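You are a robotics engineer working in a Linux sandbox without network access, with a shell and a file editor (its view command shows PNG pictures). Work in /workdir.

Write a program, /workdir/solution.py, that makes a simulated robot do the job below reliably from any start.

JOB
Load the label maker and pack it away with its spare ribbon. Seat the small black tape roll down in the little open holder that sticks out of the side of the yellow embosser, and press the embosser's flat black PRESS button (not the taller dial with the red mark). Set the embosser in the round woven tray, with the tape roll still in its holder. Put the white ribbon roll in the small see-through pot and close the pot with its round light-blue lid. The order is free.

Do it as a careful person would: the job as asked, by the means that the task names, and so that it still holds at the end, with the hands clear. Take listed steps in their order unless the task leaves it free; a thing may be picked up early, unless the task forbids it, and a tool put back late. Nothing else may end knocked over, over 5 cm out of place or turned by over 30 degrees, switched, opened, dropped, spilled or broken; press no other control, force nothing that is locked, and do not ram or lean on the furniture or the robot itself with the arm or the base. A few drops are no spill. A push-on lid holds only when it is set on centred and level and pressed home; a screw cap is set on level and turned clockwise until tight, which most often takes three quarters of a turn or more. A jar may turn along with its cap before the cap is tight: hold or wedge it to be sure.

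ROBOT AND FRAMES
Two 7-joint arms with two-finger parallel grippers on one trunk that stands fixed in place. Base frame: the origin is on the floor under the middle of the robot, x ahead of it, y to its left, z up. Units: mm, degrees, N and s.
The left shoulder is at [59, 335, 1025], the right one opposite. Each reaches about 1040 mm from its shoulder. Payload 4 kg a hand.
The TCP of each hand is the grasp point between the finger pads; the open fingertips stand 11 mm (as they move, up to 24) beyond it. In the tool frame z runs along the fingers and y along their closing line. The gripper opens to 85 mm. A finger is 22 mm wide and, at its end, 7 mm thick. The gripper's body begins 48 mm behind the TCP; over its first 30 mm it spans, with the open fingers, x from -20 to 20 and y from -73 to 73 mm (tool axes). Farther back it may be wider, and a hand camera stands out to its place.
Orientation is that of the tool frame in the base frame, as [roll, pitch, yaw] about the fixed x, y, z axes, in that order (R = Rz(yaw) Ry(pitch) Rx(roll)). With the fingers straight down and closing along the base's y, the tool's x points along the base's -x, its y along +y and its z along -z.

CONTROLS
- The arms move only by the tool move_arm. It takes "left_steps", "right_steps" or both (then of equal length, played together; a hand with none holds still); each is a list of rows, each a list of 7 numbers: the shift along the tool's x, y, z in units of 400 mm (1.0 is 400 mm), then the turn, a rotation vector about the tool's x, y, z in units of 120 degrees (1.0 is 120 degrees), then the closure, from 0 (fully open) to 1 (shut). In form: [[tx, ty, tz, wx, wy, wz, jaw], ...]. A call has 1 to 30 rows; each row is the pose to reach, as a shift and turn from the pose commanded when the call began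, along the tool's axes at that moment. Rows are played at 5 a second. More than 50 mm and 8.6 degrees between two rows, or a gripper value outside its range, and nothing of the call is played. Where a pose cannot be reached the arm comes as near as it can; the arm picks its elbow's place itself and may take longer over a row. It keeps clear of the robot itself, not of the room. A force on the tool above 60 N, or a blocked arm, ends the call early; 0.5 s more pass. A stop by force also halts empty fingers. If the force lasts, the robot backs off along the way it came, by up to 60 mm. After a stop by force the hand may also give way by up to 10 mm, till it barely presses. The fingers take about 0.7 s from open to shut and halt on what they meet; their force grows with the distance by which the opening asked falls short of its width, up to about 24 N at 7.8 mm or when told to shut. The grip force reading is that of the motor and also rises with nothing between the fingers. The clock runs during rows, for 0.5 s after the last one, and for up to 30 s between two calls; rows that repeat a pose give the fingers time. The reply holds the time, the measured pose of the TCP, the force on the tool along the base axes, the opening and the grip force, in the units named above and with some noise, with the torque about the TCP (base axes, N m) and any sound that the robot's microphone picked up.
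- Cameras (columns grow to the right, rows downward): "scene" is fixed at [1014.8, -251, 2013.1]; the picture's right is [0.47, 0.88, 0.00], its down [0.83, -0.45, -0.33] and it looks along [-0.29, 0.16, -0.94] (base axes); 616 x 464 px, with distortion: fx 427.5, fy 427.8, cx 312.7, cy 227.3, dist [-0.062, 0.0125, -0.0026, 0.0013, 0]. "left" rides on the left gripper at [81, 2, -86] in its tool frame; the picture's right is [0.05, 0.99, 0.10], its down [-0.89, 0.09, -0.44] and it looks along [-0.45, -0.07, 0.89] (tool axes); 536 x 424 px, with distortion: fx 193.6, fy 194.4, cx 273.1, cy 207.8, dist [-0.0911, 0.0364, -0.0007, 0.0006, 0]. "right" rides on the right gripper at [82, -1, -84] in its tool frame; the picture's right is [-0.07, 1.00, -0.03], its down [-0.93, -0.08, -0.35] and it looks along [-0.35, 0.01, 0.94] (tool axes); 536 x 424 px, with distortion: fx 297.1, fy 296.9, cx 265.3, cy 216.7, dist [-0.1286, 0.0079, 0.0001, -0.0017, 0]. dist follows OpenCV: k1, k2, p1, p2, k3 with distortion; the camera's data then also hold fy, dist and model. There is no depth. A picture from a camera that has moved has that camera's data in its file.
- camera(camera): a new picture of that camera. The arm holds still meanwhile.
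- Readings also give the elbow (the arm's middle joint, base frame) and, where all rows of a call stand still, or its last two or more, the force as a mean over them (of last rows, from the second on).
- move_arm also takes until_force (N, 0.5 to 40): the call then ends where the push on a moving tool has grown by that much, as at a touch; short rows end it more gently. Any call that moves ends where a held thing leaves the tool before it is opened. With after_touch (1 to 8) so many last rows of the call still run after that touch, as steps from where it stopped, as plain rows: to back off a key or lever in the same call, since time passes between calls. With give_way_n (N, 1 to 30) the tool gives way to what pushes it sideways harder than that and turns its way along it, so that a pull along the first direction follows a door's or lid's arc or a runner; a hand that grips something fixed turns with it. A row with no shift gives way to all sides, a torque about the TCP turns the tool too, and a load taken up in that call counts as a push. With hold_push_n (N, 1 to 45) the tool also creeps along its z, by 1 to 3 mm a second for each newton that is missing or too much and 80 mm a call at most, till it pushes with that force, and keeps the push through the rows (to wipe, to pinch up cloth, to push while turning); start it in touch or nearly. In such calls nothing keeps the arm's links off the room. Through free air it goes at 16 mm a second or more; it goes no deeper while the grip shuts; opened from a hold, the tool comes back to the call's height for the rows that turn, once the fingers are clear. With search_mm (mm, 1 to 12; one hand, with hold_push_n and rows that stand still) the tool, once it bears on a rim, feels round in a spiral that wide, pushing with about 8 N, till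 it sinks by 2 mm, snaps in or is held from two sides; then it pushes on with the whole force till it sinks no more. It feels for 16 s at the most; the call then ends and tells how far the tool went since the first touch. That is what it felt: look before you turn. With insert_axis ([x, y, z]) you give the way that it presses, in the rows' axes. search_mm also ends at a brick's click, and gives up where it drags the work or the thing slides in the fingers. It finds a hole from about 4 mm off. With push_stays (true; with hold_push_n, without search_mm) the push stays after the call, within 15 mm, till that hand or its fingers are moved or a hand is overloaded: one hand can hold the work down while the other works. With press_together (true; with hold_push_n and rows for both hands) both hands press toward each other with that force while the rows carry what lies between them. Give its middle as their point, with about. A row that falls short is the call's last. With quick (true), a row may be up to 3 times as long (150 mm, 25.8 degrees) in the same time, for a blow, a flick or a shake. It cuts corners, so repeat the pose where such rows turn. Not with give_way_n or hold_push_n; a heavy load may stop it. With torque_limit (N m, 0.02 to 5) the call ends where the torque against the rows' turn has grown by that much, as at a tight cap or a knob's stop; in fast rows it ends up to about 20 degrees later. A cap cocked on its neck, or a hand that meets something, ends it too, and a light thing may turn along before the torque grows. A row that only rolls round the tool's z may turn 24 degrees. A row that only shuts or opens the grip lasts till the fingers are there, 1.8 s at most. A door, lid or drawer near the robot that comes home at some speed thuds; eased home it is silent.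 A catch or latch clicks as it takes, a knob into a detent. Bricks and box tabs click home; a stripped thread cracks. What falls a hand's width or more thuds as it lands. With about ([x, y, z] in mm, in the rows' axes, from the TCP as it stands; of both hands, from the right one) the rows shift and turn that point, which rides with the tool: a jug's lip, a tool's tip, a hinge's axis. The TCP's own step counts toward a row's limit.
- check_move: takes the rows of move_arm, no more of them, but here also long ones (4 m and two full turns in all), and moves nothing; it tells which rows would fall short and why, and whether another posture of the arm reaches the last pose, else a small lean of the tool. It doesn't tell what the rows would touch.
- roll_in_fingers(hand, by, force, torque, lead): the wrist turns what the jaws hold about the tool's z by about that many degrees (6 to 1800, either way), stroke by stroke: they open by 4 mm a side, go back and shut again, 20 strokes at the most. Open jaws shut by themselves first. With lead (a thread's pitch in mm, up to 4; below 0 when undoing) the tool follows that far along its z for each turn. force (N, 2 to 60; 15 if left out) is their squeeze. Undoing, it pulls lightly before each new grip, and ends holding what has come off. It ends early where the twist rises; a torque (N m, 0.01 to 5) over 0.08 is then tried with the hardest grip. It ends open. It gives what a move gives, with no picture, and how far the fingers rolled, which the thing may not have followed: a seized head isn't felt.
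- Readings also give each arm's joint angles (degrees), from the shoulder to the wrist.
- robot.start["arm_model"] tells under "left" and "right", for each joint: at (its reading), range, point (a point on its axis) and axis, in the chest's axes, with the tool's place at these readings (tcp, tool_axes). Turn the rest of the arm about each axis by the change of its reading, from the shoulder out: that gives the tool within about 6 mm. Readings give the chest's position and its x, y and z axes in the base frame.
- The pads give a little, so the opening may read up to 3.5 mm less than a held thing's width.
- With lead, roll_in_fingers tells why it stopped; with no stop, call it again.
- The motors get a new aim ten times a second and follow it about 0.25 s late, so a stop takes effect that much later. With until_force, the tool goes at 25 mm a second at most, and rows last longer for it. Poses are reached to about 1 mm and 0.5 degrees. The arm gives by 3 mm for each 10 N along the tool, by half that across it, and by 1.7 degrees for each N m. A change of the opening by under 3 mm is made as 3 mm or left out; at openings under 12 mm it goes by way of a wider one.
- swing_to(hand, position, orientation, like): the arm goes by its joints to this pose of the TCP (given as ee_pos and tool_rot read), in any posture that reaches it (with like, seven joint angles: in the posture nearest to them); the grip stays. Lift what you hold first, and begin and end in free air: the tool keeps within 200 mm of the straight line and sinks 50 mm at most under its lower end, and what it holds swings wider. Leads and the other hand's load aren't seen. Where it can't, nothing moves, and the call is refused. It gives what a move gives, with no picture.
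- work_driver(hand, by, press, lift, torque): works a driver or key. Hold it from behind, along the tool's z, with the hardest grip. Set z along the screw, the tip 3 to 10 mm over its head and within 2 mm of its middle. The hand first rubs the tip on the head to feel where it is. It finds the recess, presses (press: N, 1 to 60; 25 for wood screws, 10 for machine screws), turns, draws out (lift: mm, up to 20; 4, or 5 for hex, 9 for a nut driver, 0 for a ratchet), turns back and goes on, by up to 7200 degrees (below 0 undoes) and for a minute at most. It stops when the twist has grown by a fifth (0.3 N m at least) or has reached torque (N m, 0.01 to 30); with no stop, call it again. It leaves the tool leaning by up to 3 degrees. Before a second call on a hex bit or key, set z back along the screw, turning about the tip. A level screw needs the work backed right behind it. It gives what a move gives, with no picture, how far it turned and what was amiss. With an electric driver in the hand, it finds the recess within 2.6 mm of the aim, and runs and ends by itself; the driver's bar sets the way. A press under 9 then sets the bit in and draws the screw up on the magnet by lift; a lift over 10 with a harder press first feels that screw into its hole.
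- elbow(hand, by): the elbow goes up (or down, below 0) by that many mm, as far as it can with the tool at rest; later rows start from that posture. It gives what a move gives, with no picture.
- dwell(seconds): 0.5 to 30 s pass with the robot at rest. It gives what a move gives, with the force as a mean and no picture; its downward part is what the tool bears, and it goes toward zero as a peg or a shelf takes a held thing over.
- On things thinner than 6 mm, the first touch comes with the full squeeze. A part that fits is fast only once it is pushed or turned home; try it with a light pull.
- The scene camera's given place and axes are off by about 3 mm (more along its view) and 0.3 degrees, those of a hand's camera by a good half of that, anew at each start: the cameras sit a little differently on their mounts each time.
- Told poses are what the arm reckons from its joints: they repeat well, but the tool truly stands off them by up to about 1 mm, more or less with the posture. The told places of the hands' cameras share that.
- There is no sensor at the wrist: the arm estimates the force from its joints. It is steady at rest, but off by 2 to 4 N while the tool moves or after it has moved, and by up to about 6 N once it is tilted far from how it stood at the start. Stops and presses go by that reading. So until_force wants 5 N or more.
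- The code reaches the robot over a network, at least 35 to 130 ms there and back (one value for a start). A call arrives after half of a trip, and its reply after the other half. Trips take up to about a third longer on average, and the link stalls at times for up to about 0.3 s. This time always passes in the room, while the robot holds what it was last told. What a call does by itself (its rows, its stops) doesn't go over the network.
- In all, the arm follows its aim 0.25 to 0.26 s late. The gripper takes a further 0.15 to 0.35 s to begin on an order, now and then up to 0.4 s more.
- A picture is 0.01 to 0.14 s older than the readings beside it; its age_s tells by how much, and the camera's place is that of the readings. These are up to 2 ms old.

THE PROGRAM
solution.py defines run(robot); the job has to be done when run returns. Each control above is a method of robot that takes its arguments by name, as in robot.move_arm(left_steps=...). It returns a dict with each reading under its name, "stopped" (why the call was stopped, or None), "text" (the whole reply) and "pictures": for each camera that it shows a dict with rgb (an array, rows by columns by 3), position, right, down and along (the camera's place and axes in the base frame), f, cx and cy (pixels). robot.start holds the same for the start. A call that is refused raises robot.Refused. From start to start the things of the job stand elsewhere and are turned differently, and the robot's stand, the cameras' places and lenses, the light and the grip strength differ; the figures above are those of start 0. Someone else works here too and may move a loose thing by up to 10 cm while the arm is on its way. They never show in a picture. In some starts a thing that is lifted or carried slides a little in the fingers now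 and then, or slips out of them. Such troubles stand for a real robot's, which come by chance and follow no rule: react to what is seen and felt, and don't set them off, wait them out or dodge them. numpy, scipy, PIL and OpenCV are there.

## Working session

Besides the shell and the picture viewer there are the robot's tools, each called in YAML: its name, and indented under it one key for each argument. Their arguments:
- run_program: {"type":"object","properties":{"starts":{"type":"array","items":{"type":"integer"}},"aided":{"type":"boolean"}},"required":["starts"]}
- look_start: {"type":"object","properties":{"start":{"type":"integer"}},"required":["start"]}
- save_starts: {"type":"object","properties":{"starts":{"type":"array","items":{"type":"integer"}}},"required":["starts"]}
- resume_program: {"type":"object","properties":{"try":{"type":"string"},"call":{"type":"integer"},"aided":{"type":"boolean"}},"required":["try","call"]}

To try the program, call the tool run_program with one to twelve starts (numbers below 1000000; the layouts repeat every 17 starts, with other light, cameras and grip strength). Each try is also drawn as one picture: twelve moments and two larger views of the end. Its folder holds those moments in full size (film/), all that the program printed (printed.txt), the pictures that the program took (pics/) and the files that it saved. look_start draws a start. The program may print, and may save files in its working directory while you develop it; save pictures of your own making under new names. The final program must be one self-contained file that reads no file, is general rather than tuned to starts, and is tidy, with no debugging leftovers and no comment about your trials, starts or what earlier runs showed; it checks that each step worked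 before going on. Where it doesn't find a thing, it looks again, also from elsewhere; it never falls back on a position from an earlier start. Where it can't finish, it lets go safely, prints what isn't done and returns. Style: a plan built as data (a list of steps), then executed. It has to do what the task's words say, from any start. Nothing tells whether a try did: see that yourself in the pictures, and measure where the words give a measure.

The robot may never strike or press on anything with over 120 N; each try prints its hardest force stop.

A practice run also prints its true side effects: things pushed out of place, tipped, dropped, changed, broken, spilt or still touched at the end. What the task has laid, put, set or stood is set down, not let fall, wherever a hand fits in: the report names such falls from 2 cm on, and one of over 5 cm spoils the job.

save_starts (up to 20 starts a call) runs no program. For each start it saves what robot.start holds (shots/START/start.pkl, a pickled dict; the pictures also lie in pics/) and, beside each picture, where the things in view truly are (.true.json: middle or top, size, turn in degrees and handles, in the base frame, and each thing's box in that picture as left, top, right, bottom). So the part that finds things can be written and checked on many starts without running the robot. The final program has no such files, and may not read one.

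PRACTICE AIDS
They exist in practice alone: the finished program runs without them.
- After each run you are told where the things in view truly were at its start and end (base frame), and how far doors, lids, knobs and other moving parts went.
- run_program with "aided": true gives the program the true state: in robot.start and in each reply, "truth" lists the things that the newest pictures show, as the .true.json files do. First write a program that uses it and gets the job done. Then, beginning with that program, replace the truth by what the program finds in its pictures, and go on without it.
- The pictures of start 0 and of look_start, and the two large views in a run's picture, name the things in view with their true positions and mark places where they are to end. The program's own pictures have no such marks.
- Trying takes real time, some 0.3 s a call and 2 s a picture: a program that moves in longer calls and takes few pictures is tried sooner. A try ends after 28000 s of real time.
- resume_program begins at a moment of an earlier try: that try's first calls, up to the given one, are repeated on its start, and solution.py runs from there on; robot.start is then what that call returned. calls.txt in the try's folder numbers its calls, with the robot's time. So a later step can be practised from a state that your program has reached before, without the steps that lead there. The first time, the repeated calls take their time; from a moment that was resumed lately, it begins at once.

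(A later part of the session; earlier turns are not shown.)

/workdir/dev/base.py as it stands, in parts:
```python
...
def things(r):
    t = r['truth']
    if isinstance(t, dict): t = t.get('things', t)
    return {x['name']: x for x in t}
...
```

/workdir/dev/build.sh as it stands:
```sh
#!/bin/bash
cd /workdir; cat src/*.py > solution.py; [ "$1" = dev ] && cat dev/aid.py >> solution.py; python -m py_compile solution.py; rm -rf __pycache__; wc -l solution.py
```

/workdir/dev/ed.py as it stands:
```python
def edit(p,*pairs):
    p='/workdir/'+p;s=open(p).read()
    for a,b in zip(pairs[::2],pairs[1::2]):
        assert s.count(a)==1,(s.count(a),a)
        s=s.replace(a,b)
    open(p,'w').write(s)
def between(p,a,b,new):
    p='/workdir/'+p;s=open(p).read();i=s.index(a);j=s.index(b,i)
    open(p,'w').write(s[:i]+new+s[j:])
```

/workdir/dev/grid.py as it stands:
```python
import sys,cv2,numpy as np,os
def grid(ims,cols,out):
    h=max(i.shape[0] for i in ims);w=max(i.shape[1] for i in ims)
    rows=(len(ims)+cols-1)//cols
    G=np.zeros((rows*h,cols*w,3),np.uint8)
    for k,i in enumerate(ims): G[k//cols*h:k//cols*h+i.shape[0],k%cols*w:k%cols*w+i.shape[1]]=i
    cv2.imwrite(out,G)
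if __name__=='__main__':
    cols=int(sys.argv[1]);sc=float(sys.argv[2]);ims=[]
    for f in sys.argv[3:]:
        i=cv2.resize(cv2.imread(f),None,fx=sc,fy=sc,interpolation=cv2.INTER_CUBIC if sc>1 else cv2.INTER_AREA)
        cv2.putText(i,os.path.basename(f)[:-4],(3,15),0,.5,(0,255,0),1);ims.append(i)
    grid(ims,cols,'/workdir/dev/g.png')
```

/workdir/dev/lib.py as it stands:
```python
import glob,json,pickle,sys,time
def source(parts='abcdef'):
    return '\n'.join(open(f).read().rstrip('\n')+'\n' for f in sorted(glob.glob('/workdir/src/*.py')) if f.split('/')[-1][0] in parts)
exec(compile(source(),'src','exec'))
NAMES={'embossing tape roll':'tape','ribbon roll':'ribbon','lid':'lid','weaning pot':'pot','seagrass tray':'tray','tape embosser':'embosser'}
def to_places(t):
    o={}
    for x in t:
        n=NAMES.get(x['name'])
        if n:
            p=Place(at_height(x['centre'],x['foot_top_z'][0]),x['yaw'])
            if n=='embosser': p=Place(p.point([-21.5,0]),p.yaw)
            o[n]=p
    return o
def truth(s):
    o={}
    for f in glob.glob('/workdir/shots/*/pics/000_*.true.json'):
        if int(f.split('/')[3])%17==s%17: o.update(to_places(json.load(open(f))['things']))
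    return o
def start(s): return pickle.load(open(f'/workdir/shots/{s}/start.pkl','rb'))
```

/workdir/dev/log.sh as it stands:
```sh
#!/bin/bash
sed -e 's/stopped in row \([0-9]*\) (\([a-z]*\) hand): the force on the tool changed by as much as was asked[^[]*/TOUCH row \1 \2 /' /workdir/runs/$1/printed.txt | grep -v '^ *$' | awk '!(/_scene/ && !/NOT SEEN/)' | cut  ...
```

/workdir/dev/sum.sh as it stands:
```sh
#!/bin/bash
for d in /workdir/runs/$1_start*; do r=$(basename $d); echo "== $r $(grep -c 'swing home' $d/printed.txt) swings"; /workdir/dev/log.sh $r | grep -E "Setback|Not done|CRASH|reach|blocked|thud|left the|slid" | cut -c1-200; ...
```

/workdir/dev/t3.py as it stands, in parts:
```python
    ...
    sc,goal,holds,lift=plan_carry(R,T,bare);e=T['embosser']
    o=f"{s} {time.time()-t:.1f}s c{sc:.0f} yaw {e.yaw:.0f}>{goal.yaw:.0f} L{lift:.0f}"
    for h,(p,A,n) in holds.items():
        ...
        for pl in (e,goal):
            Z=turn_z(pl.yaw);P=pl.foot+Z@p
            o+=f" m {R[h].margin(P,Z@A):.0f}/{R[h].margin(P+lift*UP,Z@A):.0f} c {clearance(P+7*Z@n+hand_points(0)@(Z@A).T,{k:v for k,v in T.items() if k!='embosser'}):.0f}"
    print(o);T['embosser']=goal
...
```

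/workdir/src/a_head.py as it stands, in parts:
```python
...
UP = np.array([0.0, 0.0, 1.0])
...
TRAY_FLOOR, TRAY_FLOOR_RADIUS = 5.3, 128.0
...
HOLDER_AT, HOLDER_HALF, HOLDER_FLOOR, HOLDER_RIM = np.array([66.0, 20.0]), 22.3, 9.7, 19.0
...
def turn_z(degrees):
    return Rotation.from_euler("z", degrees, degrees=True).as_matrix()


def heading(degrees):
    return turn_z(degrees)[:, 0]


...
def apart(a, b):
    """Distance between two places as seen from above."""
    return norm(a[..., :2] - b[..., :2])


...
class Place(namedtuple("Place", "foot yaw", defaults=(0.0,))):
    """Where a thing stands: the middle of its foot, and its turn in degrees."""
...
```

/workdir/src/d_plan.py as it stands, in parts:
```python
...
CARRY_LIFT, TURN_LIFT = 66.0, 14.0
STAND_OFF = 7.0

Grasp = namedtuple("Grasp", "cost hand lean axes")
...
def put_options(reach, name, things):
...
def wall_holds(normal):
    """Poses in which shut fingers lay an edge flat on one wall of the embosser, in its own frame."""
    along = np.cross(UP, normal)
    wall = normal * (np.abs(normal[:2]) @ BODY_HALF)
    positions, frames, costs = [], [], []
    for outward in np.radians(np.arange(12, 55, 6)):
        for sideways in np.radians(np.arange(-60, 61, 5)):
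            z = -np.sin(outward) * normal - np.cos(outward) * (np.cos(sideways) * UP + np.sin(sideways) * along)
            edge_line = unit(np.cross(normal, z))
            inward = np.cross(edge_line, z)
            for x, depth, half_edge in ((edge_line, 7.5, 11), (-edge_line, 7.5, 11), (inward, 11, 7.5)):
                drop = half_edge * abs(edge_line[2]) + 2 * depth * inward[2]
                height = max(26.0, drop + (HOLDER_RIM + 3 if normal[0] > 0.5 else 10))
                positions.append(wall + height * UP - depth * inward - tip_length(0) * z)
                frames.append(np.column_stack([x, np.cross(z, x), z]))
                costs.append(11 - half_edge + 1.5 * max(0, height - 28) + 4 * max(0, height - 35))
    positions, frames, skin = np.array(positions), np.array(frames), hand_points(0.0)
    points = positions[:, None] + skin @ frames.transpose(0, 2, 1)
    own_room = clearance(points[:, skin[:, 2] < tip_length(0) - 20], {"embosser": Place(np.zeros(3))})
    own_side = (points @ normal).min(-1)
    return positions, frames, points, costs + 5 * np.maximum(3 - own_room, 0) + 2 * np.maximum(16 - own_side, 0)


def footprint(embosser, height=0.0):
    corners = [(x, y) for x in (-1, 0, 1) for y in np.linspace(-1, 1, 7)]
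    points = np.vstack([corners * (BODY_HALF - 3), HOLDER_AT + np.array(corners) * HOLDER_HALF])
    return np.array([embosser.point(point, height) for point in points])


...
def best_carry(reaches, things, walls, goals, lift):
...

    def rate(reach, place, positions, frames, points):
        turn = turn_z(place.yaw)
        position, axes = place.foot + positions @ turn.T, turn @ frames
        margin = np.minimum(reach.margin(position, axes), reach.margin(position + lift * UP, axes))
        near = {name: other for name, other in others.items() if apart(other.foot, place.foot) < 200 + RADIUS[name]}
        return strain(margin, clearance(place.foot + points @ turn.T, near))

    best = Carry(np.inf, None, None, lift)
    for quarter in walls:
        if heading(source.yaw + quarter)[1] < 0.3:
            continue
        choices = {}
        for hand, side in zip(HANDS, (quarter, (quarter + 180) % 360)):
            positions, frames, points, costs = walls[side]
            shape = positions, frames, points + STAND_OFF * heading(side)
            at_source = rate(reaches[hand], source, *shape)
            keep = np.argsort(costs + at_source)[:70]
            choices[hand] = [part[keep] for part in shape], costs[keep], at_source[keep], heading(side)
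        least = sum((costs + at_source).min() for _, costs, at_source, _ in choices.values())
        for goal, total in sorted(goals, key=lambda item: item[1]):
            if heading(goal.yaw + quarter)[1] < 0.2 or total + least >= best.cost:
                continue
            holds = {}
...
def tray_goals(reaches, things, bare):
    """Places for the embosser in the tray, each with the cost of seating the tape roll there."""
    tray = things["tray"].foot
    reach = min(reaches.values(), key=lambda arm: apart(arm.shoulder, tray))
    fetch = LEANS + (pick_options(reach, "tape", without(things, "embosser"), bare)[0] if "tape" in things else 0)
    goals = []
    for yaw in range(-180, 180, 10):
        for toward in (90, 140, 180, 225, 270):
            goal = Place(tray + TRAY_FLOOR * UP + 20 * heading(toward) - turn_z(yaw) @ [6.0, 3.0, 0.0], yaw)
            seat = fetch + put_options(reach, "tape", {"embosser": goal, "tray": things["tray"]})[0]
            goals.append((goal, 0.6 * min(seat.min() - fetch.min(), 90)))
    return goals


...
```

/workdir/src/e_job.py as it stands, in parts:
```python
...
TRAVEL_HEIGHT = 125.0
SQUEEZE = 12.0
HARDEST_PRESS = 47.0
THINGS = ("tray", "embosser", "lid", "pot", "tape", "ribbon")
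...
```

resume_program:
  try: "021_start17"
  call: 40
  aided: true

```text
start 17: the program ran to its end; ended at 99 s after 13 calls; force stops 0; side effects: tape embosser was let fall 3 cm into its place; picture: runs/024_start17/film.png
truly, at the start (base frame, mm): embossing tape roll middle [639.0, -203.0, 910.0], turned 17.0 degrees; tape embosser tape bay top [825.0, -166.0, 913.0], turned -105.0 degrees; tape embosser press button middle [866.0, -108.0, 953.0], slid to -0.0 (shut 0.0, open 3.0); tape embosser middle [817.0, -118.0, 927.0], turned -105.0 degrees; seagrass tray middle [725.0, -442.0, 928.0], turned -8.0 degrees; ribbon roll middle [641.0, -70.0, 914.0], turned 81.0 degrees; weaning pot middle [815.0, 263.0, 928.0], turned 95.0 degrees
truly, at the end (base frame, mm): embossing tape roll middle [639.0, -203.0, 910.0], turned 17.0 degrees; tape embosser tape bay top [709.0, -527.0, 919.0], turned -94.0 degrees; tape embosser press button middle [739.0, -462.0, 959.0], slid to -0.0 (shut 0.0, open 3.0); tape embosser middle [692.0, -481.0, 933.0], turned -94.0 degrees; seagrass tray middle [725.0, -442.0, 928.0], turned -8.0 degrees; ribbon roll middle [641.0, -70.0, 914.0], turned 81.0 degrees; weaning pot middle [815.0, 263.0, 928.0], turned 95.0 degrees; tape embosser size wheel middle [659.0, -457.0, 966.0], turned to 0.0 degrees (shut 0.0, open 180.0); ink pad middle [1018.0, -446.0, 912.0], turned -135.0 degrees; rubber stamp middle [1060.0, -240.0, 943.0], turned -40.0 degrees
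truly, parts that move: tape embosser press button slides from 0 (shut) to 3 (open) mm: -0 at the start, -0 to -0 on the way, -0 at the end; tape embosser size wheel turns from 0 (shut) to 180 (open) degrees: 0 at the start, 0 to 0 on the way, 0 at the end; sorting island colours bin turns from 0 (shut) to 38 (open) degrees: -0 at the start, -0 to -0 on the way, -0 at the end
start 80.5 ([711.4, -328.5, 1005.1], [-3.4, 13.4, -5.7]) ([707.1, -452.0, 1019.4], [-0.6, -13.7, -2.3]) [51.7, 62.6, 19.3, 31.8, -14.9, 36.1, -28.5] None
dwell 83.0 ([711.2, -328.6, 1005.2], [-3.5, 13.1, -5.5]) ([707.3, -452.1, 1019.2], [0.1, -13.7, -2.0]) [51.7, 62.5, 19.2, 31.9, -14.9, 36.0, -28.5] None
go 84.2 ([707.2, -339.1, 1006.8], [-3.3, 12.3, -6.0]) ([703.8, -462.9, 1019.8], [-0.8, -15.5, -1.2]) [52.2, 64.0, 20.1, 28.2, -14.6, 38.4, -30.1] None
go 85.3 ([704.5, -349.9, 1004.9], [-2.6, 12.5, -4.2]) ([699.9, -473.5, 1018.5], [-1.6, -13.4, 0.1]) [52.5, 66.1, 21.0, 23.7, -14.2, 41.0, -32.2] None
go 86.5 ([700.5, -360.6, 1004.3], [-4.1, 12.2, -4.2]) ([695.7, -483.8, 1018.4], [0.0, -13.6, -1.1]) [52.6, 68.3, 21.9, 18.3, -13.8, 44.2, -34.2] None
go 87.6 ([697.9, -371.3, 1000.4], [-3.3, 13.6, -3.8]) ([692.0, -494.3, 1017.3], [-1.1, -14.0, -3.0]) [51.8, 72.6, 22.9, 8.6, -13.3, 49.8, -36.9] None
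dwell 89.2 ([697.8, -371.8, 996.0], [-3.3, 13.5, -3.6]) ([692.1, -494.4, 1017.4], [-0.5, -14.3, -3.1]) [51.9, 72.8, 22.8, 8.8, -13.3, 49.5, -36.8] None
dwell 90.7 ([690.3, -382.7, 1027.5], [-1.9, 1.9, 0.2]) ([693.5, -481.7, 1018.5], [-0.6, -1.2, -1.0]) [52.3, 71.4, 22.5, 7.9, -13.6, 49.3, -36.8] None
down 92.1 ([690.3, -382.4, 1022.0], [-3.1, -0.2, -0.1]) ([693.3, -481.8, 1018.4], [-1.1, -1.9, -0.5]) [52.4, 71.7, 22.8, 8.1, -13.3, 49.3, -37.4] None
down 94.0 ([690.2, -382.7, 1019.8], [-3.6, -0.6, 0.7]) ([693.3, -481.8, 1018.3], [-1.1, -1.7, -0.6]) [52.7, 71.3, 22.7, 9.4, -13.3, 48.3, -37.1] None
down 95.2 ([690.2, -382.7, 1017.9], [-3.1, -0.6, 0.4]) ([693.3, -481.8, 1018.3], [-0.9, -1.9, -0.4]) [52.8, 71.1, 22.7, 10.3, -13.3, 47.7, -37.0] None
down 96.4 ([690.3, -382.4, 1015.3], [-2.8, -0.7, 0.5]) ([693.3, -481.8, 1018.3], [-1.1, -2.0, -0.2]) [53.0, 70.9, 22.6, 11.3, -13.3, 47.0, -36.9] None
down 97.5 ([690.7, -382.1, 1012.7], [-2.4, -1.5, -0.7]) ([693.4, -481.8, 1018.3], [-1.2, -1.9, -0.2]) [53.1, 70.7, 22.5, 12.3, -13.3, 46.2, -36.7] None
down 98.7 ([690.4, -382.9, 1011.6], [-3.0, -0.6, -0.5]) ([693.3, -481.8, 1018.3], [-1.3, -2.0, -0.5]) [53.1, 70.9, 22.6, 12.1, -13.3, 46.2, -36.8] None
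```

```bash
cd /workdir/dev; python - <<'E'
from ed import *
edit('src/d_plan.py',
'''                drop = half_edge * abs(edge_line[2]) + 2 * depth * inward[2]
                height = max(26.0, drop + (HOLDER_RIM + 3 if normal[0] > 0.5 else 10))
                positions''','''                corner = max(24.0, 2 * depth * inward[2] + (HOLDER_RIM + 3 if normal[0] > 0.5 else 10))
                height = corner + half_edge * abs(edge_line[2])
                positions''',
'''1.5 * max(0, height - 28) + 4 * max(0, height - 35))''','''1.5 * (corner - 24) + 4 * max(0, corner - 30))''',
'''    def rate(reach, place, positions, frames, points):
        turn = turn_z(place.yaw)
        position, axes = place.foot + positions @ turn.T, turn @ frames
        margin = np.minimum(reach.margin(position, axes), reach.margin(position + lift * UP, axes))
''','''    def rate(reach, place, positions, frames, points):
        turn = turn_z(place.yaw)
        position, axes = place.foot + positions @ turn.T, turn @ frames
        margin = np.minimum(reach.margin(position, axes), reach.margin(position + lift * UP, axes)) - LADEN_MARGIN
''',
'''            shape = positions, frames, points + STAND_OFF''','''            shape = positions - SQUEEZE * heading(side), frames, points + STAND_OFF''',
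'''STAND_OFF = 7.0
''','''STAND_OFF, SQUEEZE = 7.0, 12.0
LADEN_MARGIN = 8.0  # at full stretch an arm sinks under the embosser's weight
''',
'''        for toward in (90, 140, 180, 225, 270):
            goal = Place(tray + TRAY_FLOOR * UP + 20 * heading(toward) - turn_z(yaw) @ [6.0, 3.0, 0.0], yaw)
            seat = fetch + put_options(reach, "tape", {"embosser": goal, "tray": things["tray"]})[0]
            goals.append((goal, 0.6 * min(seat.min() - fetch.min(), 90)))
''','''        for offset in [20 * heading(way) for way in range(90, 271, 45)] + [38 * heading(way) for way in (115, 160, 225)]:
            goal = Place(tray + TRAY_FLOOR * UP + offset - turn_z(yaw) @ [6.0, 3.0, 0.0], yaw)
            if apart(footprint(goal), tray).max() < TRAY_FLOOR_RADIUS - 4:
                seat = fetch + put_options(reach, "tape", {"embosser": goal, "tray": things["tray"]})[0]
                goals.append((goal, 0.6 * min(seat.min() - fetch.min(), 90)))
''')
edit('src/e_job.py','SQUEEZE = 12.0\n','')
edit('dev/t3.py',"P=pl.foot+Z@p\n","P=pl.foot+Z@p;Q=P-12*Z@n\n","margin(P,Z@A)","margin(Q,Z@A)","margin(P+lift","margin(Q+lift","L{lift:.0f}\"","L{lift:.0f} r{apart(goal.foot,R['left'].shoulder):.0f}\"")
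E
python t3.py | cut -c1-200 | sed 's/; ribbon.*//'
```

```text
0 2.4s c20 yaw -105>-110 L66 r1000 | n180 lean 58 out 24 A h 31 m 16/20 c 100 m 17/5 c 4 | n0 lean 27 out 18 A h 28 m 56/33 c 81 m 73/92 c 31
     tape: right lean 3 cost 6 (put 6) az 2>70
1 3.8s c39 yaw -5>10 L66 r930 | n90 lean 38 out 24 A h 27 m 56/72 c 85 m 26/7 c 2 | n-90 lean 27 out 18 B h 23 m 71/54 c 16 m 25/30 c 8
     tape: right lean 15 cost 22 (put 19) az 38>10
2 2.5s c15 yaw -97>-100 L66 r923 | n180 lean 46 out 24 A h 29 m 17/31 c 8 m 40/23 c 12 | n0 lean 27 out 18 A h 28 m 70/82 c 40 m 74/93 c 32
     tape: right lean 3 cost 6 (put 5) az 20>80
3 2.5s c15 yaw -82>-100 L66 r855 | n180 lean 38 out 24 A h 27 m 44/61 c 66 m 50/31 c 16 | n0 lean 42 out 24 A h 31 m 53/35 c 16 m 20/36 c 18
     tape: right lean 33 cost 10 (put 7) az 31>80
4 2.5s c14 yaw -89>-100 L66 r902 | n180 lean 42 out 24 A h 28 m 29/46 c 13 m 41/23 c 14 | n0 lean 27 out 18 A h 28 m 52/29 c 12 m 69/88 c 32
     tape: right lean 3 cost 6 (put 5) az 1>80
5 2.4s c13 yaw 100>100 L66 r882 | n0 lean 38 out 24 A h 30 m 30/48 c 31 m 43/23 c 20 | n180 lean 34 out 24 A h 26 m 62/41 c 38 m 93/93 c 26
     tape: right lean 21 cost 12 (put 10) az 42>-80
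6 2.5s c15 yaw 88>90 L66 r869 | n0 lean 38 out 24 A h 30 m 40/57 c 100 m 55/35 c 22 | n180 lean 21 out 18 A h 24 m 46/23 c 7 m 92/72 c 31
     tape: right lean 3 cost 8 (put 6) az 0>-90
7 2.5s c29 yaw 100>100 L66 r877 | n0 lean 38 out 24 A h 30 m 37/56 c 75 m 49/29 c 21 | n180 lean 31 out 24 A h 25 m 29/9 c -1 m 98/81 c 20
     tape: right lean 9 cost 8 (put 5) az 23>-80
8 2.7s c30 yaw -28>-80 L66 r956 | n180 lean 48 out 36 A h 27 m 85/74 c 9 m 27/11 c -1 | n0 lean 48 out 18 A h 31 m 53/36 c 9 m 63/51 c 14
     tape: right lean 3 cost 11 (put 9) az -20>100
9 2.5s c12 yaw -103>-100 L66 r965 | n180 lean 52 out 30 A h 29 m 32/41 c 53 m 26/19 c 11 | n0 lean 27 out 18 A h 28 m 68/78 c 29 m 78/96 c 14
     tape: right lean 6 cost 7 (put 5) az 1>80
10 2.3s c24 yaw -88>-110 L66 r929 | n180 lean 52 out 30 A h 29 m 28/33 c 23 m 38/24 c 3 | n0 lean 38 out 24 A h 30 m 58/39 c 100 m 32/49 c 20
     tape: right lean 6 cost 12 (put 12) az 39>56
11 2.5s c23 yaw -95>-100 L66 r971 | n180 lean 52 out 30 A h 29 m 19/29 c 19 m 22/9 c 3 | n0 lean 27 out 18 A h 28 m 53/31 c 22 m 82/89 c 32
     tape: right lean 24 cost 17 (put 16) az 34>73
12 4.2s c35 yaw -174>136 L28 r794 | n-90 lean 43 out 18 A h 29 m 23/31 c 17 m 24/18 c 15 | n90 lean 60 out 30 A h 31 m 44/44 c 14 m 39/44 c 53
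12 2.8s c25 yaw 136>90 L66 r997 | n0 lean 60 out 30 A h 33 m 56/64 c 16 m 22/14 c 1 | n180 lean 54 out 24 A h 30 m 51/38 c 62 m 51/63 c 7
     tape: right lean 3 cost 8 (put 5) az -7>-90
13 2.5s c11 yaw 97>100 L66 r888 | n0 lean 38 out 30 A h 30 m 38/53 c 48 m 46/26 c 16 | n180 lean 33 out 30 A h 23 m 83/72 c 38 m 74/57 c 12
     tape: right lean 3 cost 8 (put 6) az -16>-80
14 2.5s c16 yaw 94>100 L66 r866 | n0 lean 34 out 24 A h 29 m 39/58 c 100 m 43/22 c 22 | n180 lean 19 out 18 A h 23 m 42/19 c 7 m 53/29 c 40
     tape: right lean 12 cost 9 (put 7) az 26>-80
15 2.3s c19 yaw -86>-100 L66 r919 | n180 lean 48 out 30 A h 28 m 22/34 c 46 m 38/30 c 5 | n0 lean 42 out 24 A h 31 m 45/62 c 24 m 36/51 c 18
     tape: right lean 27 cost 16 (put 12) az 45>73
16 2.2s c11 yaw -85>-100 L66 r891 | n180 lean 42 out 24 A h 28 m 41/58 c 67 m 48/30 c 14 | n0 lean 46 out 24 A h 31 m 42/36 c 89 m 25/34 c 15
     tape: right lean 3 cost 7 (put 5) az 23>80
```

```bash
cd /workdir/dev; ./build.sh dev; cat > carry.sh <<'E'
#!/bin/bash
for d in /workdir/runs/$1_*; do echo -n "$(basename $d) "; grep "    give" $d/printed.txt | python -c "
import sys,re,numpy as np
g=np.array([[float(x) for x in re.findall(r'-?\d+\.\d*',l)] for l in sys.stdin])
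print('squeeze',g[:,0].min(),g[:,0].max(),'zerr L',g[:,7].min(),'R',g[:,8].min(),'diff',np.abs(g[:,7]-g[:,8]).max().round(1),end=' ')"; grep "embosser now" $d/printed.txt | awk '{printf "%s ", $NF}'; grep -E "(tray|pot) now" $d/printed.txt | sed -e 's/ *~//' -e 's/tilt.*//' | tr '\n' ' ';  echo; done
E
chmod +x carry.sh
```

```text
1502 solution.py
```

run_program:
  starts: [17,51,68,29,63,25,42,26,28,35,24,27]
  aided: true

```text
start 17: the program ran to its end; ended at 263 s after 145 calls; force stops 0; side effects: none; picture: runs/025_start17/film.png
truly, at the start (base frame, mm): embossing tape roll middle [639.0, -203.0, 910.0], turned 17.0 degrees; tape embosser tape bay top [825.0, -166.0, 913.0], turned -105.0 degrees; tape embosser press button middle [866.0, -108.0, 953.0], slid to -0.0 (shut 0.0, open 3.0); tape embosser middle [817.0, -118.0, 927.0], turned -105.0 degrees; seagrass tray middle [725.0, -442.0, 928.0], turned -8.0 degrees; ribbon roll middle [641.0, -70.0, 914.0], turned 81.0 degrees; weaning pot middle [815.0, 263.0, 928.0], turned 95.0 degrees
truly, at the end (base frame, mm): embossing tape roll middle [745.0, -229.0, 920.0], turned 61.0 degrees; tape embosser tape bay top [744.0, -226.0, 913.0], turned -106.0 degrees; tape embosser press button middle [786.0, -169.0, 953.0], slid to -0.0 (shut 0.0, open 3.0); tape embosser middle [737.0, -178.0, 927.0], turned -106.0 degrees; seagrass tray middle [725.0, -442.0, 928.0], turned -8.0 degrees; stained shirt middle [738.0, 490.0, 917.0], turned -92.0 degrees; stain brush middle [722.0, 342.0, 921.0], turned 13.0 degrees
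truly, parts that move: tape embosser press button slides from 0 (shut) to 3 (open) mm: -0 at the start, -0 to 3 on the way, -0 at the end; tape embosser size wheel turns from 0 (shut) to 180 (open) degrees: 0 at the start, 0 to 0 on the way, 0 at the end; sorting island colours bin turns from 0 (shut) to 38 (open) degrees: -0 at the start, -0 to -0 on the way, -0 at the end; sorting island darks bin turns from 0 (shut) to 38 (open) degrees: -0 at the start, -0 to -0 on the way, -0 at the end

start 51: the program ran to its end; ended at 295 s after 168 calls; force stops 0; side effects: none; picture: runs/025_start51/film.png
truly, at the start (base frame, mm): embossing tape roll middle [639.0, -203.0, 910.0], turned 17.0 degrees; tape embosser tape bay top [825.0, -166.0, 913.0], turned -105.0 degrees; tape embosser press button middle [866.0, -108.0, 953.0], slid to -0.0 (shut 0.0, open 3.0); tape embosser middle [817.0, -118.0, 927.0], turned -105.0 degrees; seagrass tray middle [725.0, -442.0, 928.0], turned -8.0 degrees; ribbon roll middle [641.0, -70.0, 914.0], turned 81.0 degrees; weaning pot middle [815.0, 263.0, 928.0], turned 95.0 degrees
truly, at the end (base frame, mm): embossing tape roll middle [825.0, -172.0, 920.0], turned -1.0 degrees; tape embosser tape bay top [824.0, -169.0, 913.0], turned -104.0 degrees; tape embosser press button middle [864.0, -111.0, 953.0], slid to -0.0 (shut 0.0, open 3.0); tape embosser middle [815.0, -121.0, 927.0], turned -104.0 degrees; seagrass tray middle [725.0, -442.0, 928.0], turned -8.0 degrees; weaning pot middle [815.0, 262.0, 928.0], turned 97.0 degrees; stained shirt middle [738.0, 490.0, 917.0], turned -92.0 degrees; stain brush middle [722.0, 342.0, 921.0], turned 13.0 degrees
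truly, parts that move: tape embosser press button slides from 0 (shut) to 3 (open) mm: -0 at the start, -0 to 3 on the way, -0 at the end; tape embosser size wheel turns from 0 (shut) to 180 (open) degrees: 0 at the start, 0 to 0 on the way, 0 at the end; sorting island colours bin turns from 0 (shut) to 38 (open) degrees: -0 at the start, -0 to -0 on the way, -0 at the end; sorting island darks bin turns from 0 (shut) to 38 (open) degrees: -0 at the start, -0 to -0 on the way, -0 at the end

start 68: the program ran to its end; ended at 279 s after 160 calls; force stops 0; side effects: none; picture: runs/025_start68/film.png
truly, at the start (base frame, mm): embossing tape roll middle [639.0, -203.0, 910.0], turned 17.0 degrees; tape embosser tape bay top [825.0, -166.0, 913.0], turned -105.0 degrees; tape embosser press button middle [866.0, -108.0, 953.0], slid to -0.0 (shut 0.0, open 3.0); tape embosser middle [817.0, -118.0, 927.0], turned -105.0 degrees; seagrass tray middle [725.0, -442.0, 928.0], turned -8.0 degrees; ribbon roll middle [641.0, -70.0, 914.0], turned 81.0 degrees; weaning pot middle [815.0, 263.0, 928.0], turned 95.0 degrees; lid middle [688.0, 242.0, 909.0], turned -123.0 degrees; stain brush middle [722.0, 342.0, 921.0], turned 13.0 degrees
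truly, at the end (base frame, mm): embossing tape roll middle [764.0, -234.0, 920.0], turned 71.0 degrees; tape embosser tape bay top [764.0, -233.0, 913.0], turned -107.0 degrees; tape embosser press button middle [807.0, -177.0, 953.0], slid to -0.0 (shut 0.0, open 3.0); tape embosser middle [758.0, -184.0, 927.0], turned -107.0 degrees; seagrass tray middle [725.0, -442.0, 928.0], turned -8.0 degrees; weaning pot middle [819.0, 262.0, 928.0], turned 96.0 degrees; stained shirt middle [738.0, 490.0, 917.0], turned -92.0 degrees; stain brush middle [722.0, 342.0, 921.0], turned 13.0 degrees
truly, parts that move: tape embosser press button slides from 0 (shut) to 3 (open) mm: -0 at the start, -0 to 3 on the way, -0 at the end; tape embosser size wheel turns from 0 (shut) to 180 (open) degrees: 0 at the start, 0 to 0 on the way, 0 at the end; sorting island colours bin turns from 0 (shut) to 38 (open) degrees: -0 at the start, -0 to -0 on the way, -0 at the end; sorting island darks bin turns from 0 (shut) to 38 (open) degrees: -0 at the start, -0 to -0 on the way, -0 at the end

start 29: the program ran to its end; ended at 308 s after 168 calls; force stops 0; side effects: none; picture: runs/025_start29/film.png
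truly, at the start (base frame, mm): embossing tape roll middle [640.0, -191.0, 909.0], turned 125.0 degrees; tape embosser tape bay top [767.0, -92.0, 912.0], turned -174.0 degrees; tape embosser press button middle [835.0, -110.0, 951.0], slid to -0.0 (shut 0.0, open 3.0); tape embosser middle [809.0, -68.0, 925.0], turned -174.0 degrees; seagrass tray middle [756.0, -421.0, 927.0], turned -85.0 degrees; ribbon roll middle [657.0, 30.0, 913.0], turned -54.0 degrees; weaning pot middle [795.0, 117.0, 926.0], turned 47.0 degrees; lid middle [652.0, 161.0, 908.0], turned -68.0 degrees
truly, at the end (base frame, mm): embossing tape roll middle [766.0, -94.0, 919.0], turned 136.0 degrees; tape embosser tape bay top [767.0, -93.0, 912.0], turned -174.0 degrees; tape embosser press button middle [835.0, -111.0, 951.0], slid to -0.0 (shut 0.0, open 3.0); tape embosser middle [809.0, -68.0, 925.0], turned -174.0 degrees; seagrass tray middle [756.0, -421.0, 927.0], turned -85.0 degrees; weaning pot middle [795.0, 117.0, 926.0], turned 53.0 degrees; stained shirt middle [737.0, 494.0, 915.0], turned -92.0 degrees; stain brush middle [717.0, 297.0, 920.0], turned 54.0 degrees
truly, parts that move: tape embosser press button slides from 0 (shut) to 3 (open) mm: -0 at the start, -0 to 3 on the way, -0 at the end; tape embosser size wheel turns from 0 (shut) to 180 (open) degrees: 0 at the start, 0 to 0 on the way, 0 at the end; sorting island whites bin turns from 0 (shut) to 38 (open) degrees: -0 at the start, -0 to -0 on the way, -0 at the end; sorting island darks bin turns from 0 (shut) to 38 (open) degrees: -0 at the start, -0 to -0 on the way, -0 at the end; sorting island colours bin turns from 0 (shut) to 38 (open) degrees: -0 at the start, -0 to -0 on the way, -0 at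 the end

start 63: the program ran to its end; ended at 340 s after 182 calls; force stops 0; side effects: none; picture: runs/025_start63/film.png
truly, at the start (base frame, mm): embossing tape roll middle [640.0, -191.0, 909.0], turned 125.0 degrees; tape embosser tape bay top [767.0, -92.0, 912.0], turned -174.0 degrees; tape embosser press button middle [835.0, -110.0, 951.0], slid to -0.0 (shut 0.0, open 3.0); tape embosser middle [809.0, -68.0, 925.0], turned -174.0 degrees; seagrass tray middle [756.0, -421.0, 927.0], turned -85.0 degrees; ribbon roll middle [657.0, 30.0, 913.0], turned -54.0 degrees; weaning pot middle [795.0, 117.0, 926.0], turned 47.0 degrees; lid middle [652.0, 161.0, 908.0], turned -68.0 degrees
truly, at the end (base frame, mm): embossing tape roll middle [766.0, -82.0, 919.0], turned 130.0 degrees; tape embosser tape bay top [766.0, -83.0, 912.0], turned -175.0 degrees; tape embosser press button middle [834.0, -102.0, 951.0], slid to -0.0 (shut 0.0, open 3.0); tape embosser middle [808.0, -59.0, 925.0], turned -175.0 degrees; seagrass tray middle [756.0, -421.0, 927.0], turned -85.0 degrees; stained shirt middle [737.0, 494.0, 915.0], turned -92.0 degrees; stain brush middle [717.0, 297.0, 920.0], turned 54.0 degrees
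truly, parts that move: tape embosser press button slides from 0 (shut) to 3 (open) mm: -0 at the start, -0 to 3 on the way, -0 at the end; tape embosser size wheel turns from 0 (shut) to 180 (open) degrees: 0 at the start, 0 to 0 on the way, 0 at the end; sorting island colours bin turns from 0 (shut) to 38 (open) degrees: -0 at the start, -0 to -0 on the way, -0 at the end; sorting island darks bin turns from 0 (shut) to 38 (open) degrees: -0 at the start, -0 to -0 on the way, -0 at the end

start 25: the program ran to its end; ended at 265 s after 152 calls; force stops 0; side effects: none; picture: runs/025_start25/film.png
truly, at the start (base frame, mm): embossing tape roll middle [606.0, -128.0, 915.0], turned -47.0 degrees; tape embosser tape bay top [773.0, -149.0, 918.0], turned -28.0 degrees; tape embosser press button middle [726.0, -96.0, 957.0], slid to -0.0 (shut 0.0, open 3.0); tape embosser middle [724.0, -146.0, 931.0], turned -28.0 degrees; seagrass tray middle [698.0, -408.0, 933.0], turned -82.0 degrees; ribbon roll middle [569.0, -187.0, 919.0], turned 113.0 degrees; weaning pot middle [715.0, 219.0, 933.0], turned -127.0 degrees; lid middle [615.0, 121.0, 914.0], turned -123.0 degrees; stain brush middle [576.0, 295.0, 926.0], turned -2.0 degrees; tape embosser size wheel middle [689.0, -167.0, 965.0], turned to 0.0 degrees (shut 0.0, open 180.0)
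truly, at the end (base frame, mm): embossing tape roll middle [771.0, -151.0, 925.0], turned -75.0 degrees; tape embosser tape bay top [774.0, -150.0, 918.0], turned -28.0 degrees; tape embosser press button middle [728.0, -96.0, 958.0], slid to -0.0 (shut 0.0, open 3.0); tape embosser middle [725.0, -146.0, 931.0], turned -28.0 degrees; seagrass tray middle [698.0, -408.0, 933.0], turned -82.0 degrees; weaning pot middle [715.0, 220.0, 933.0], turned -129.0 degrees; stained shirt middle [642.0, 535.0, 921.0], turned -86.0 degrees; stain brush middle [576.0, 295.0, 926.0], turned -2.0 degrees; worn sock middle [813.0, 530.0, 912.0], its own corners [[788.0, 617.0, 912.0], [765.0, 458.0, 912.0], [833.0, 444.0, 912.0], [856.0, 603.0, 912.0]], 100% lying open; lid middle [715.0, 220.0, 955.0], turned -151.0 degrees
truly, parts that move: tape embosser press button slides from 0 (shut) to 3 (open) mm: -0 at the start, -0 to 3 on the way, -0 at the end; tape embosser size wheel turns from 0 (shut) to 180 (open) degrees: 0 at the start, 0 to 0 on the way, 0 at the end; sorting island colours bin turns from 0 (shut) to 38 (open) degrees: -0 at the start, -0 to -0 on the way, -0 at the end

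start 42: the program ran to its end; ended at 269 s after 153 calls; force stops 0; side effects: none; picture: runs/025_start42/film.png
truly, at the start (base frame, mm): embossing tape roll middle [606.0, -128.0, 915.0], turned -47.0 degrees; tape embosser tape bay top [773.0, -149.0, 918.0], turned -28.0 degrees; tape embosser press button middle [726.0, -96.0, 957.0], slid to -0.0 (shut 0.0, open 3.0); tape embosser middle [724.0, -146.0, 931.0], turned -28.0 degrees; seagrass tray middle [698.0, -408.0, 933.0], turned -82.0 degrees; ribbon roll middle [569.0, -187.0, 919.0], turned 113.0 degrees; weaning pot middle [715.0, 219.0, 933.0], turned -127.0 degrees; lid middle [615.0, 121.0, 914.0], turned -123.0 degrees; stain brush middle [576.0, 295.0, 926.0], turned -2.0 degrees; tape embosser size wheel middle [689.0, -167.0, 965.0], turned to 0.0 degrees (shut 0.0, open 180.0)
truly, at the end (base frame, mm): embossing tape roll middle [825.0, -136.0, 925.0], turned -123.0 degrees; tape embosser tape bay top [825.0, -137.0, 918.0], turned -29.0 degrees; tape embosser press button middle [780.0, -83.0, 958.0], slid to -0.0 (shut 0.0, open 3.0); tape embosser middle [776.0, -132.0, 931.0], turned -29.0 degrees; seagrass tray middle [698.0, -408.0, 933.0], turned -82.0 degrees; weaning pot middle [710.0, 215.0, 933.0], turned -130.0 degrees; stained shirt middle [642.0, 535.0, 921.0], turned -86.0 degrees; stain brush middle [576.0, 295.0, 926.0], turned -2.0 degrees; worn sock middle [813.0, 530.0, 912.0], its own corners [[788.0, 617.0, 912.0], [765.0, 458.0, 912.0], [833.0, 444.0, 912.0], [856.0, 603.0, 912.0]], 100% lying open; lid middle [710.0, 215.0, 955.0], turned -157.0 degrees
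truly, parts that move: tape embosser press button slides from 0 (shut) to 3 (open) mm: -0 at the start, -0 to 3 on the way, -0 at the end; tape embosser size wheel turns from 0 (shut) to 180 (open) degrees: 0 at the start, 0 to 0 on the way, 0 at the end; sorting island colours bin turns from 0 (shut) to 38 (open) degrees: -0 at the start, -0 to -0 on the way, -0 at the end; sorting island darks bin turns from 0 (shut) to 38 (open) degrees: -0 at the start, -0 to -0 on the way, -0 at the end

start 26: the program ran to its end; ended at 282 s after 160 calls; force stops 0; side effects: none; picture: runs/025_start26/film.png
truly, at the start (base frame, mm): embossing tape roll middle [657.0, 25.0, 899.0], turned 41.0 degrees; tape embosser tape bay top [779.0, -160.0, 902.0], turned -103.0 degrees; tape embosser press button middle [818.0, -102.0, 941.0], slid to -0.0 (shut 0.0, open 3.0); tape embosser middle [769.0, -112.0, 915.0], turned -103.0 degrees; seagrass tray middle [732.0, -369.0, 917.0], turned -119.0 degrees; ribbon roll middle [656.0, -78.0, 903.0], turned 171.0 degrees; weaning pot middle [792.0, 140.0, 917.0], turned -165.0 degrees; lid middle [716.0, 211.0, 898.0], turned -56.0 degrees; tape embosser size wheel middle [740.0, -83.0, 949.0], turned to 0.0 degrees (shut 0.0, open 180.0); stain brush middle [777.0, 315.0, 910.0], turned -58.0 degrees
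truly, at the end (base frame, mm): embossing tape roll middle [777.0, -165.0, 909.0], turned 82.0 degrees; tape embosser tape bay top [778.0, -165.0, 902.0], turned -103.0 degrees; tape embosser press button middle [816.0, -106.0, 941.0], slid to -0.0 (shut 0.0, open 3.0); tape embosser middle [768.0, -117.0, 915.0], turned -103.0 degrees; seagrass tray middle [732.0, -369.0, 917.0], turned -119.0 degrees; weaning pot middle [793.0, 143.0, 917.0], turned -162.0 degrees; stained shirt middle [773.0, 512.0, 905.0], turned -94.0 degrees; stain brush middle [777.0, 315.0, 910.0], turned -58.0 degrees
truly, parts that move: tape embosser press button slides from 0 (shut) to 3 (open) mm: -0 at the start, -0 to 3 on the way, -0 at the end; tape embosser size wheel turns from 0 (shut) to 180 (open) degrees: 0 at the start, 0 to 0 on the way, 0 at the end; sorting island whites bin turns from 0 (shut) to 38 (open) degrees: -0 at the start, -0 to -0 on the way, -0 at the end; sorting island colours bin turns from 0 (shut) to 38 (open) degrees: -0 at the start, -0 to -0 on the way, -0 at the end

start 28: the program ran to its end; ended at 291 s after 157 calls; force stops 0; side effects: none; picture: runs/025_start28/film.png
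truly, at the start (base frame, mm): embossing tape roll middle [793.0, 2.0, 900.0], turned 180.0 degrees; tape embosser tape bay top [825.0, -153.0, 903.0], turned -95.0 degrees; tape embosser press button middle [857.0, -90.0, 942.0], slid to -0.0 (shut 0.0, open 3.0); tape embosser middle [810.0, -107.0, 916.0], turned -95.0 degrees; seagrass tray middle [776.0, -356.0, 918.0], turned -82.0 degrees; ribbon roll middle [655.0, 107.0, 904.0], turned -134.0 degrees; weaning pot middle [763.0, 115.0, 917.0], turned -65.0 degrees; lid middle [634.0, 181.0, 899.0], turned -68.0 degrees; tape embosser size wheel middle [777.0, -82.0, 950.0], turned to 0.0 degrees (shut 0.0, open 180.0); stain brush middle [732.0, 377.0, 911.0], turned 17.0 degrees
truly, at the end (base frame, mm): embossing tape roll middle [826.0, -155.0, 910.0], turned -84.0 degrees; tape embosser tape bay top [826.0, -153.0, 903.0], turned -95.0 degrees; tape embosser press button middle [857.0, -90.0, 942.0], slid to -0.0 (shut 0.0, open 3.0); tape embosser middle [810.0, -107.0, 916.0], turned -95.0 degrees; seagrass tray middle [776.0, -356.0, 918.0], turned -82.0 degrees; weaning pot middle [763.0, 117.0, 917.0], turned -64.0 degrees; stained shirt middle [714.0, 536.0, 906.0], turned -96.0 degrees; stain brush middle [732.0, 377.0, 911.0], turned 17.0 degrees
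truly, parts that move: tape embosser press button slides from 0 (shut) to 3 (open) mm: -0 at the start, -0 to 3 on the way, -0 at the end; tape embosser size wheel turns from 0 (shut) to 180 (open) degrees: 0 at the start, 0 to 0 on the way, 0 at the end; sorting island whites bin turns from 0 (shut) to 38 (open) degrees: -0 at the start, -0 to -0 on the way, -0 at the end; sorting island colours bin turns from 0 (shut) to 38 (open) degrees: -0 at the start, -0 to -0 on the way, -0 at the end

start 35: the program ran to its end; ended at 278 s after 157 calls; force stops 0; side effects: none; picture: runs/025_start35/film.png
truly, at the start (base frame, mm): embossing tape roll middle [664.0, -14.0, 905.0], turned -80.0 degrees; tape embosser tape bay top [848.0, 5.0, 908.0], turned -5.0 degrees; tape embosser press button middle [784.0, 35.0, 948.0], slid to -0.0 (shut 0.0, open 3.0); tape embosser middle [802.0, -11.0, 922.0], turned -5.0 degrees; seagrass tray middle [774.0, -291.0, 923.0], turned -3.0 degrees; ribbon roll middle [605.0, -9.0, 909.0], turned -93.0 degrees; weaning pot middle [609.0, 341.0, 923.0], turned -18.0 degrees
truly, at the end (base frame, mm): embossing tape roll middle [848.0, 4.0, 915.0], turned -77.0 degrees; tape embosser tape bay top [848.0, 2.0, 908.0], turned -5.0 degrees; tape embosser press button middle [784.0, 32.0, 948.0], slid to -0.0 (shut 0.0, open 3.0); tape embosser middle [802.0, -14.0, 922.0], turned -5.0 degrees; seagrass tray middle [774.0, -291.0, 923.0], turned -3.0 degrees; weaning pot middle [610.0, 342.0, 923.0], turned -17.0 degrees; lid middle [610.0, 342.0, 945.0], turned 5.0 degrees; stained shirt middle [709.0, 595.0, 912.0], turned -91.0 degrees; stain brush middle [716.0, 386.0, 916.0], turned 40.0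 degrees
truly, parts that move: tape embosser press button slides from 0 (shut) to 3 (open) mm: -0 at the start, -0 to 3 on the way, -0 at the end; sorting island whites bin turns from 0 (shut) to 38 (open) degrees: -0 at the start, -0 to -0 on the way, -0 at the end; tape embosser size wheel turns from 0 (shut) to 180 (open) degrees: 0 at the start, 0 to 0 on the way, 0 at the end; sorting island colours bin turns from 0 (shut) to 38 (open) degrees: -0 at the start, -0 to -0 on the way, -0 at the end

start 24: the program ran to its end; ended at 267 s after 146 calls; force stops 0; side effects: none; picture: runs/025_start24/film.png
truly, at the start (base frame, mm): embossing tape roll middle [662.0, 65.0, 907.0], turned -22.0 degrees; tape embosser tape bay top [760.0, 48.0, 910.0], turned 100.0 degrees; tape embosser press button middle [747.0, -21.0, 949.0], slid to -0.0 (shut 0.0, open 3.0); tape embosser middle [787.0, 8.0, 923.0], turned 100.0 degrees; seagrass tray middle [733.0, -245.0, 925.0], turned 97.0 degrees; ribbon roll middle [623.0, 18.0, 911.0], turned -118.0 degrees; weaning pot middle [642.0, 199.0, 924.0], turned -85.0 degrees; lid middle [605.0, 332.0, 905.0], turned -88.0 degrees
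truly, at the end (base frame, mm): embossing tape roll middle [757.0, 49.0, 917.0], turned -91.0 degrees; tape embosser tape bay top [760.0, 50.0, 910.0], turned 100.0 degrees; tape embosser press button middle [747.0, -20.0, 949.0], slid to -0.0 (shut 0.0, open 3.0); tape embosser middle [787.0, 9.0, 923.0], turned 100.0 degrees; seagrass tray middle [733.0, -245.0, 925.0], turned 97.0 degrees; stained shirt middle [653.0, 619.0, 913.0], turned -80.0 degrees; stain brush middle [697.0, 424.0, 918.0], turned -45.0 degrees; lid middle [644.0, 201.0, 947.0], turned -171.0 degrees
truly, parts that move: tape embosser press button slides from 0 (shut) to 3 (open) mm: -0 at the start, -0 to 3 on the way, -0 at the end; sorting island whites bin turns from 0 (shut) to 38 (open) degrees: -0 at the start, -0 to -0 on the way, -0 at the end; tape embosser size wheel turns from 0 (shut) to 180 (open) degrees: 0 at the start, 0 to 0 on the way, 0 at the end; sorting island colours bin turns from 0 (shut) to 38 (open) degrees: -0 at the start, -0 to -0 on the way, -0 at the end

start 27: the program ran to its end; ended at 292 s after 157 calls; force stops 0; side effects: none; picture: runs/025_start27/film.png
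truly, at the start (base frame, mm): embossing tape roll middle [592.0, 98.0, 906.0], turned -38.0 degrees; tape embosser tape bay top [815.0, 42.0, 909.0], turned -88.0 degrees; tape embosser press button middle [838.0, 109.0, 948.0], slid to -0.0 (shut 0.0, open 3.0); tape embosser middle [794.0, 86.0, 922.0], turned -88.0 degrees; seagrass tray middle [779.0, -288.0, 924.0], turned -80.0 degrees; ribbon roll middle [611.0, 27.0, 910.0], turned -44.0 degrees; weaning pot middle [636.0, 221.0, 924.0], turned 23.0 degrees; lid middle [593.0, 344.0, 905.0], turned -51.0 degrees; stain brush middle [670.0, 427.0, 917.0], turned 18.0 degrees
truly, at the end (base frame, mm): embossing tape roll middle [738.0, 3.0, 916.0], turned 18.0 degrees; tape embosser tape bay top [737.0, 6.0, 909.0], turned -88.0 degrees; tape embosser press button middle [760.0, 73.0, 948.0], slid to -0.0 (shut 0.0, open 3.0); tape embosser middle [716.0, 50.0, 922.0], turned -88.0 degrees; seagrass tray middle [779.0, -288.0, 924.0], turned -80.0 degrees; stained shirt middle [643.0, 598.0, 912.0], turned -83.0 degrees; stain brush middle [670.0, 427.0, 917.0], turned 18.0 degrees; lid middle [637.0, 224.0, 946.0], turned -133.0 degrees; worn sock middle [804.0, 644.0, 903.0], its own corners [[770.0, 727.0, 903.0], [766.0, 566.0, 903.0], [835.0, 561.0, 903.0], [838.0, 721.0, 903.0]], 100% lying open; worn sock middle [824.0, 455.0, 903.0], its own corners [[782.0, 535.0, 903.0], [792.0, 374.0, 903.0], [861.0, 375.0, 903.0], [850.0, 535.0, 903.0]], 100% lying open
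truly, parts that move: tape embosser press button slides from 0 (shut) to 3 (open) mm: -0 at the start, -0 to 3 on the way, -0 at the end; tape embosser size wheel turns from 0 (shut) to 180 (open) degrees: 0 at the start, 0 to 0 on the way, 0 at the end; sorting island whites bin turns from 0 (shut) to 38 (open) degrees: -0 at the start, -0 to -0 on the way, -0 at the end; sorting island colours bin turns from 0 (shut) to 38 (open) degrees: -0 at the start, -0 to -0 on the way, -0 at the end
```

```bash
cd /workdir; dev/sum.sh 025 | cut -c1-150 | uniq -c | head -70; dev/log.sh 025_start17 170 | sed -n '/carry cost/,/Setback/p' | head -12
```

```text
      1 == 025_start17 2 swings
      1 Setback: the embosser is no longer under the hands
      3 Setback: the hands didn't get beside the embosser
      1 Not done: the embosser stands in the tray
      1 == 025_start24 2 swings
      4 Setback: the hands didn't get beside the embosser
      1 Not done: the embosser stands in the tray
      1 == 025_start25 2 swings
      1 Setback: the embosser is no longer under the hands
      2 Setback: the hands didn't get beside the embosser
      1 Setback: the embosser is no longer under the hands
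      1 Not done: the embosser stands in the tray
      1 == 025_start26 2 swings
      4 Setback: the hands didn't get beside the embosser
      1 Not done: the embosser stands in the tray
      1 == 025_start27 2 swings
      1 Setback: the hands didn't get beside the embosser
      1 Setback: the embosser is no longer under the hands
      2 Setback: the hands didn't get beside the embosser
      1 Not done: the embosser stands in the tray
      1 == 025_start28 2 swings
      4 Setback: the hands didn't get beside the embosser
      1 Not done: the embosser stands in the tray
      1 == 025_start29 2 swings
      4 Setback: the hands didn't get beside the embosser
      1 Not done: the embosser stands in the tray
      1 == 025_start35 2 swings
      4 Setback: the hands didn't get beside the embosser
      1 Not done: the embosser stands in the tray
      1 == 025_start42 2 swings
      2 Setback: the embosser is no longer under the hands
      2 Setback: the hands didn't get beside the embosser
      1 Not done: the embosser stands in the tray
      1 == 025_start51 2 swings
      4 Setback: the hands didn't get beside the embosser
      1 Setback: the tape is not between the fingers
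      1 Not done: the embosser stands in the tray
      1 == 025_start63 3 swings
      4 Setback: the hands didn't get beside the embosser
      1 Setback: the lid didn't go over the pot's rim
      1 Not done: the embosser stands in the tray
      1 == 025_start68 2 swings
      1 Setback: the embosser is no longer under the hands
      3 Setback: the hands didn't get beside the embosser
      1     #156 t272.7 stopped in row 2 (left hand): the arm was blocked; the commanded pose is now the measured one ['stops so far: 1'] [([819.9, 262.6, 981
      1 Not done: the embosser stands in the tray
    carry cost 19 Place(foot=array([ 703.7, -433.7,  908.4]), yaw=-110) 66.0
    026_right stands_at embosser [ 0.5 -0.8  0. ] 0.98
      ~ embosser now [ 742.9 -155.3  904. ] (was [822.6 -97.2 904. ]) tilt 0
    028_right stands_at embosser [-9.5 -3.3  0. ] 0.09
    029_left stands_at embosser [-15.3   3.3   0. ] 0.26
Setback: the embosser is no longer under the hands
    carry cost 25 Place(foot=array([ 702.6, -433.9,  908.4]), yaw=-100) 66.0
    039_right stands_at embosser [ 1.2 -0.8  0. ] 0.95
    041_right stands_at embosser [ 1.3 -1.1  0. ] 0.95
    #42 t90.5 TOUCH row 5 right [] [([744.4, -92.6, 964.5], [-2.7, 0.9, -0.1], 0.0), ([718.9, -204.2, 973.9], [-0.7, -0.2, 1.2], 0.0)]
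    #43 t92.0 TOUCH row 4 right [] [([744.7, -92.9, 961.2], [-2.8, 0.6, 1.2], 0.0), ([718.7, -204.0, 973.9], [-1.9, -1.3, -0.1], 0.0)]
Setback: the hands didn't get beside the embosser
```

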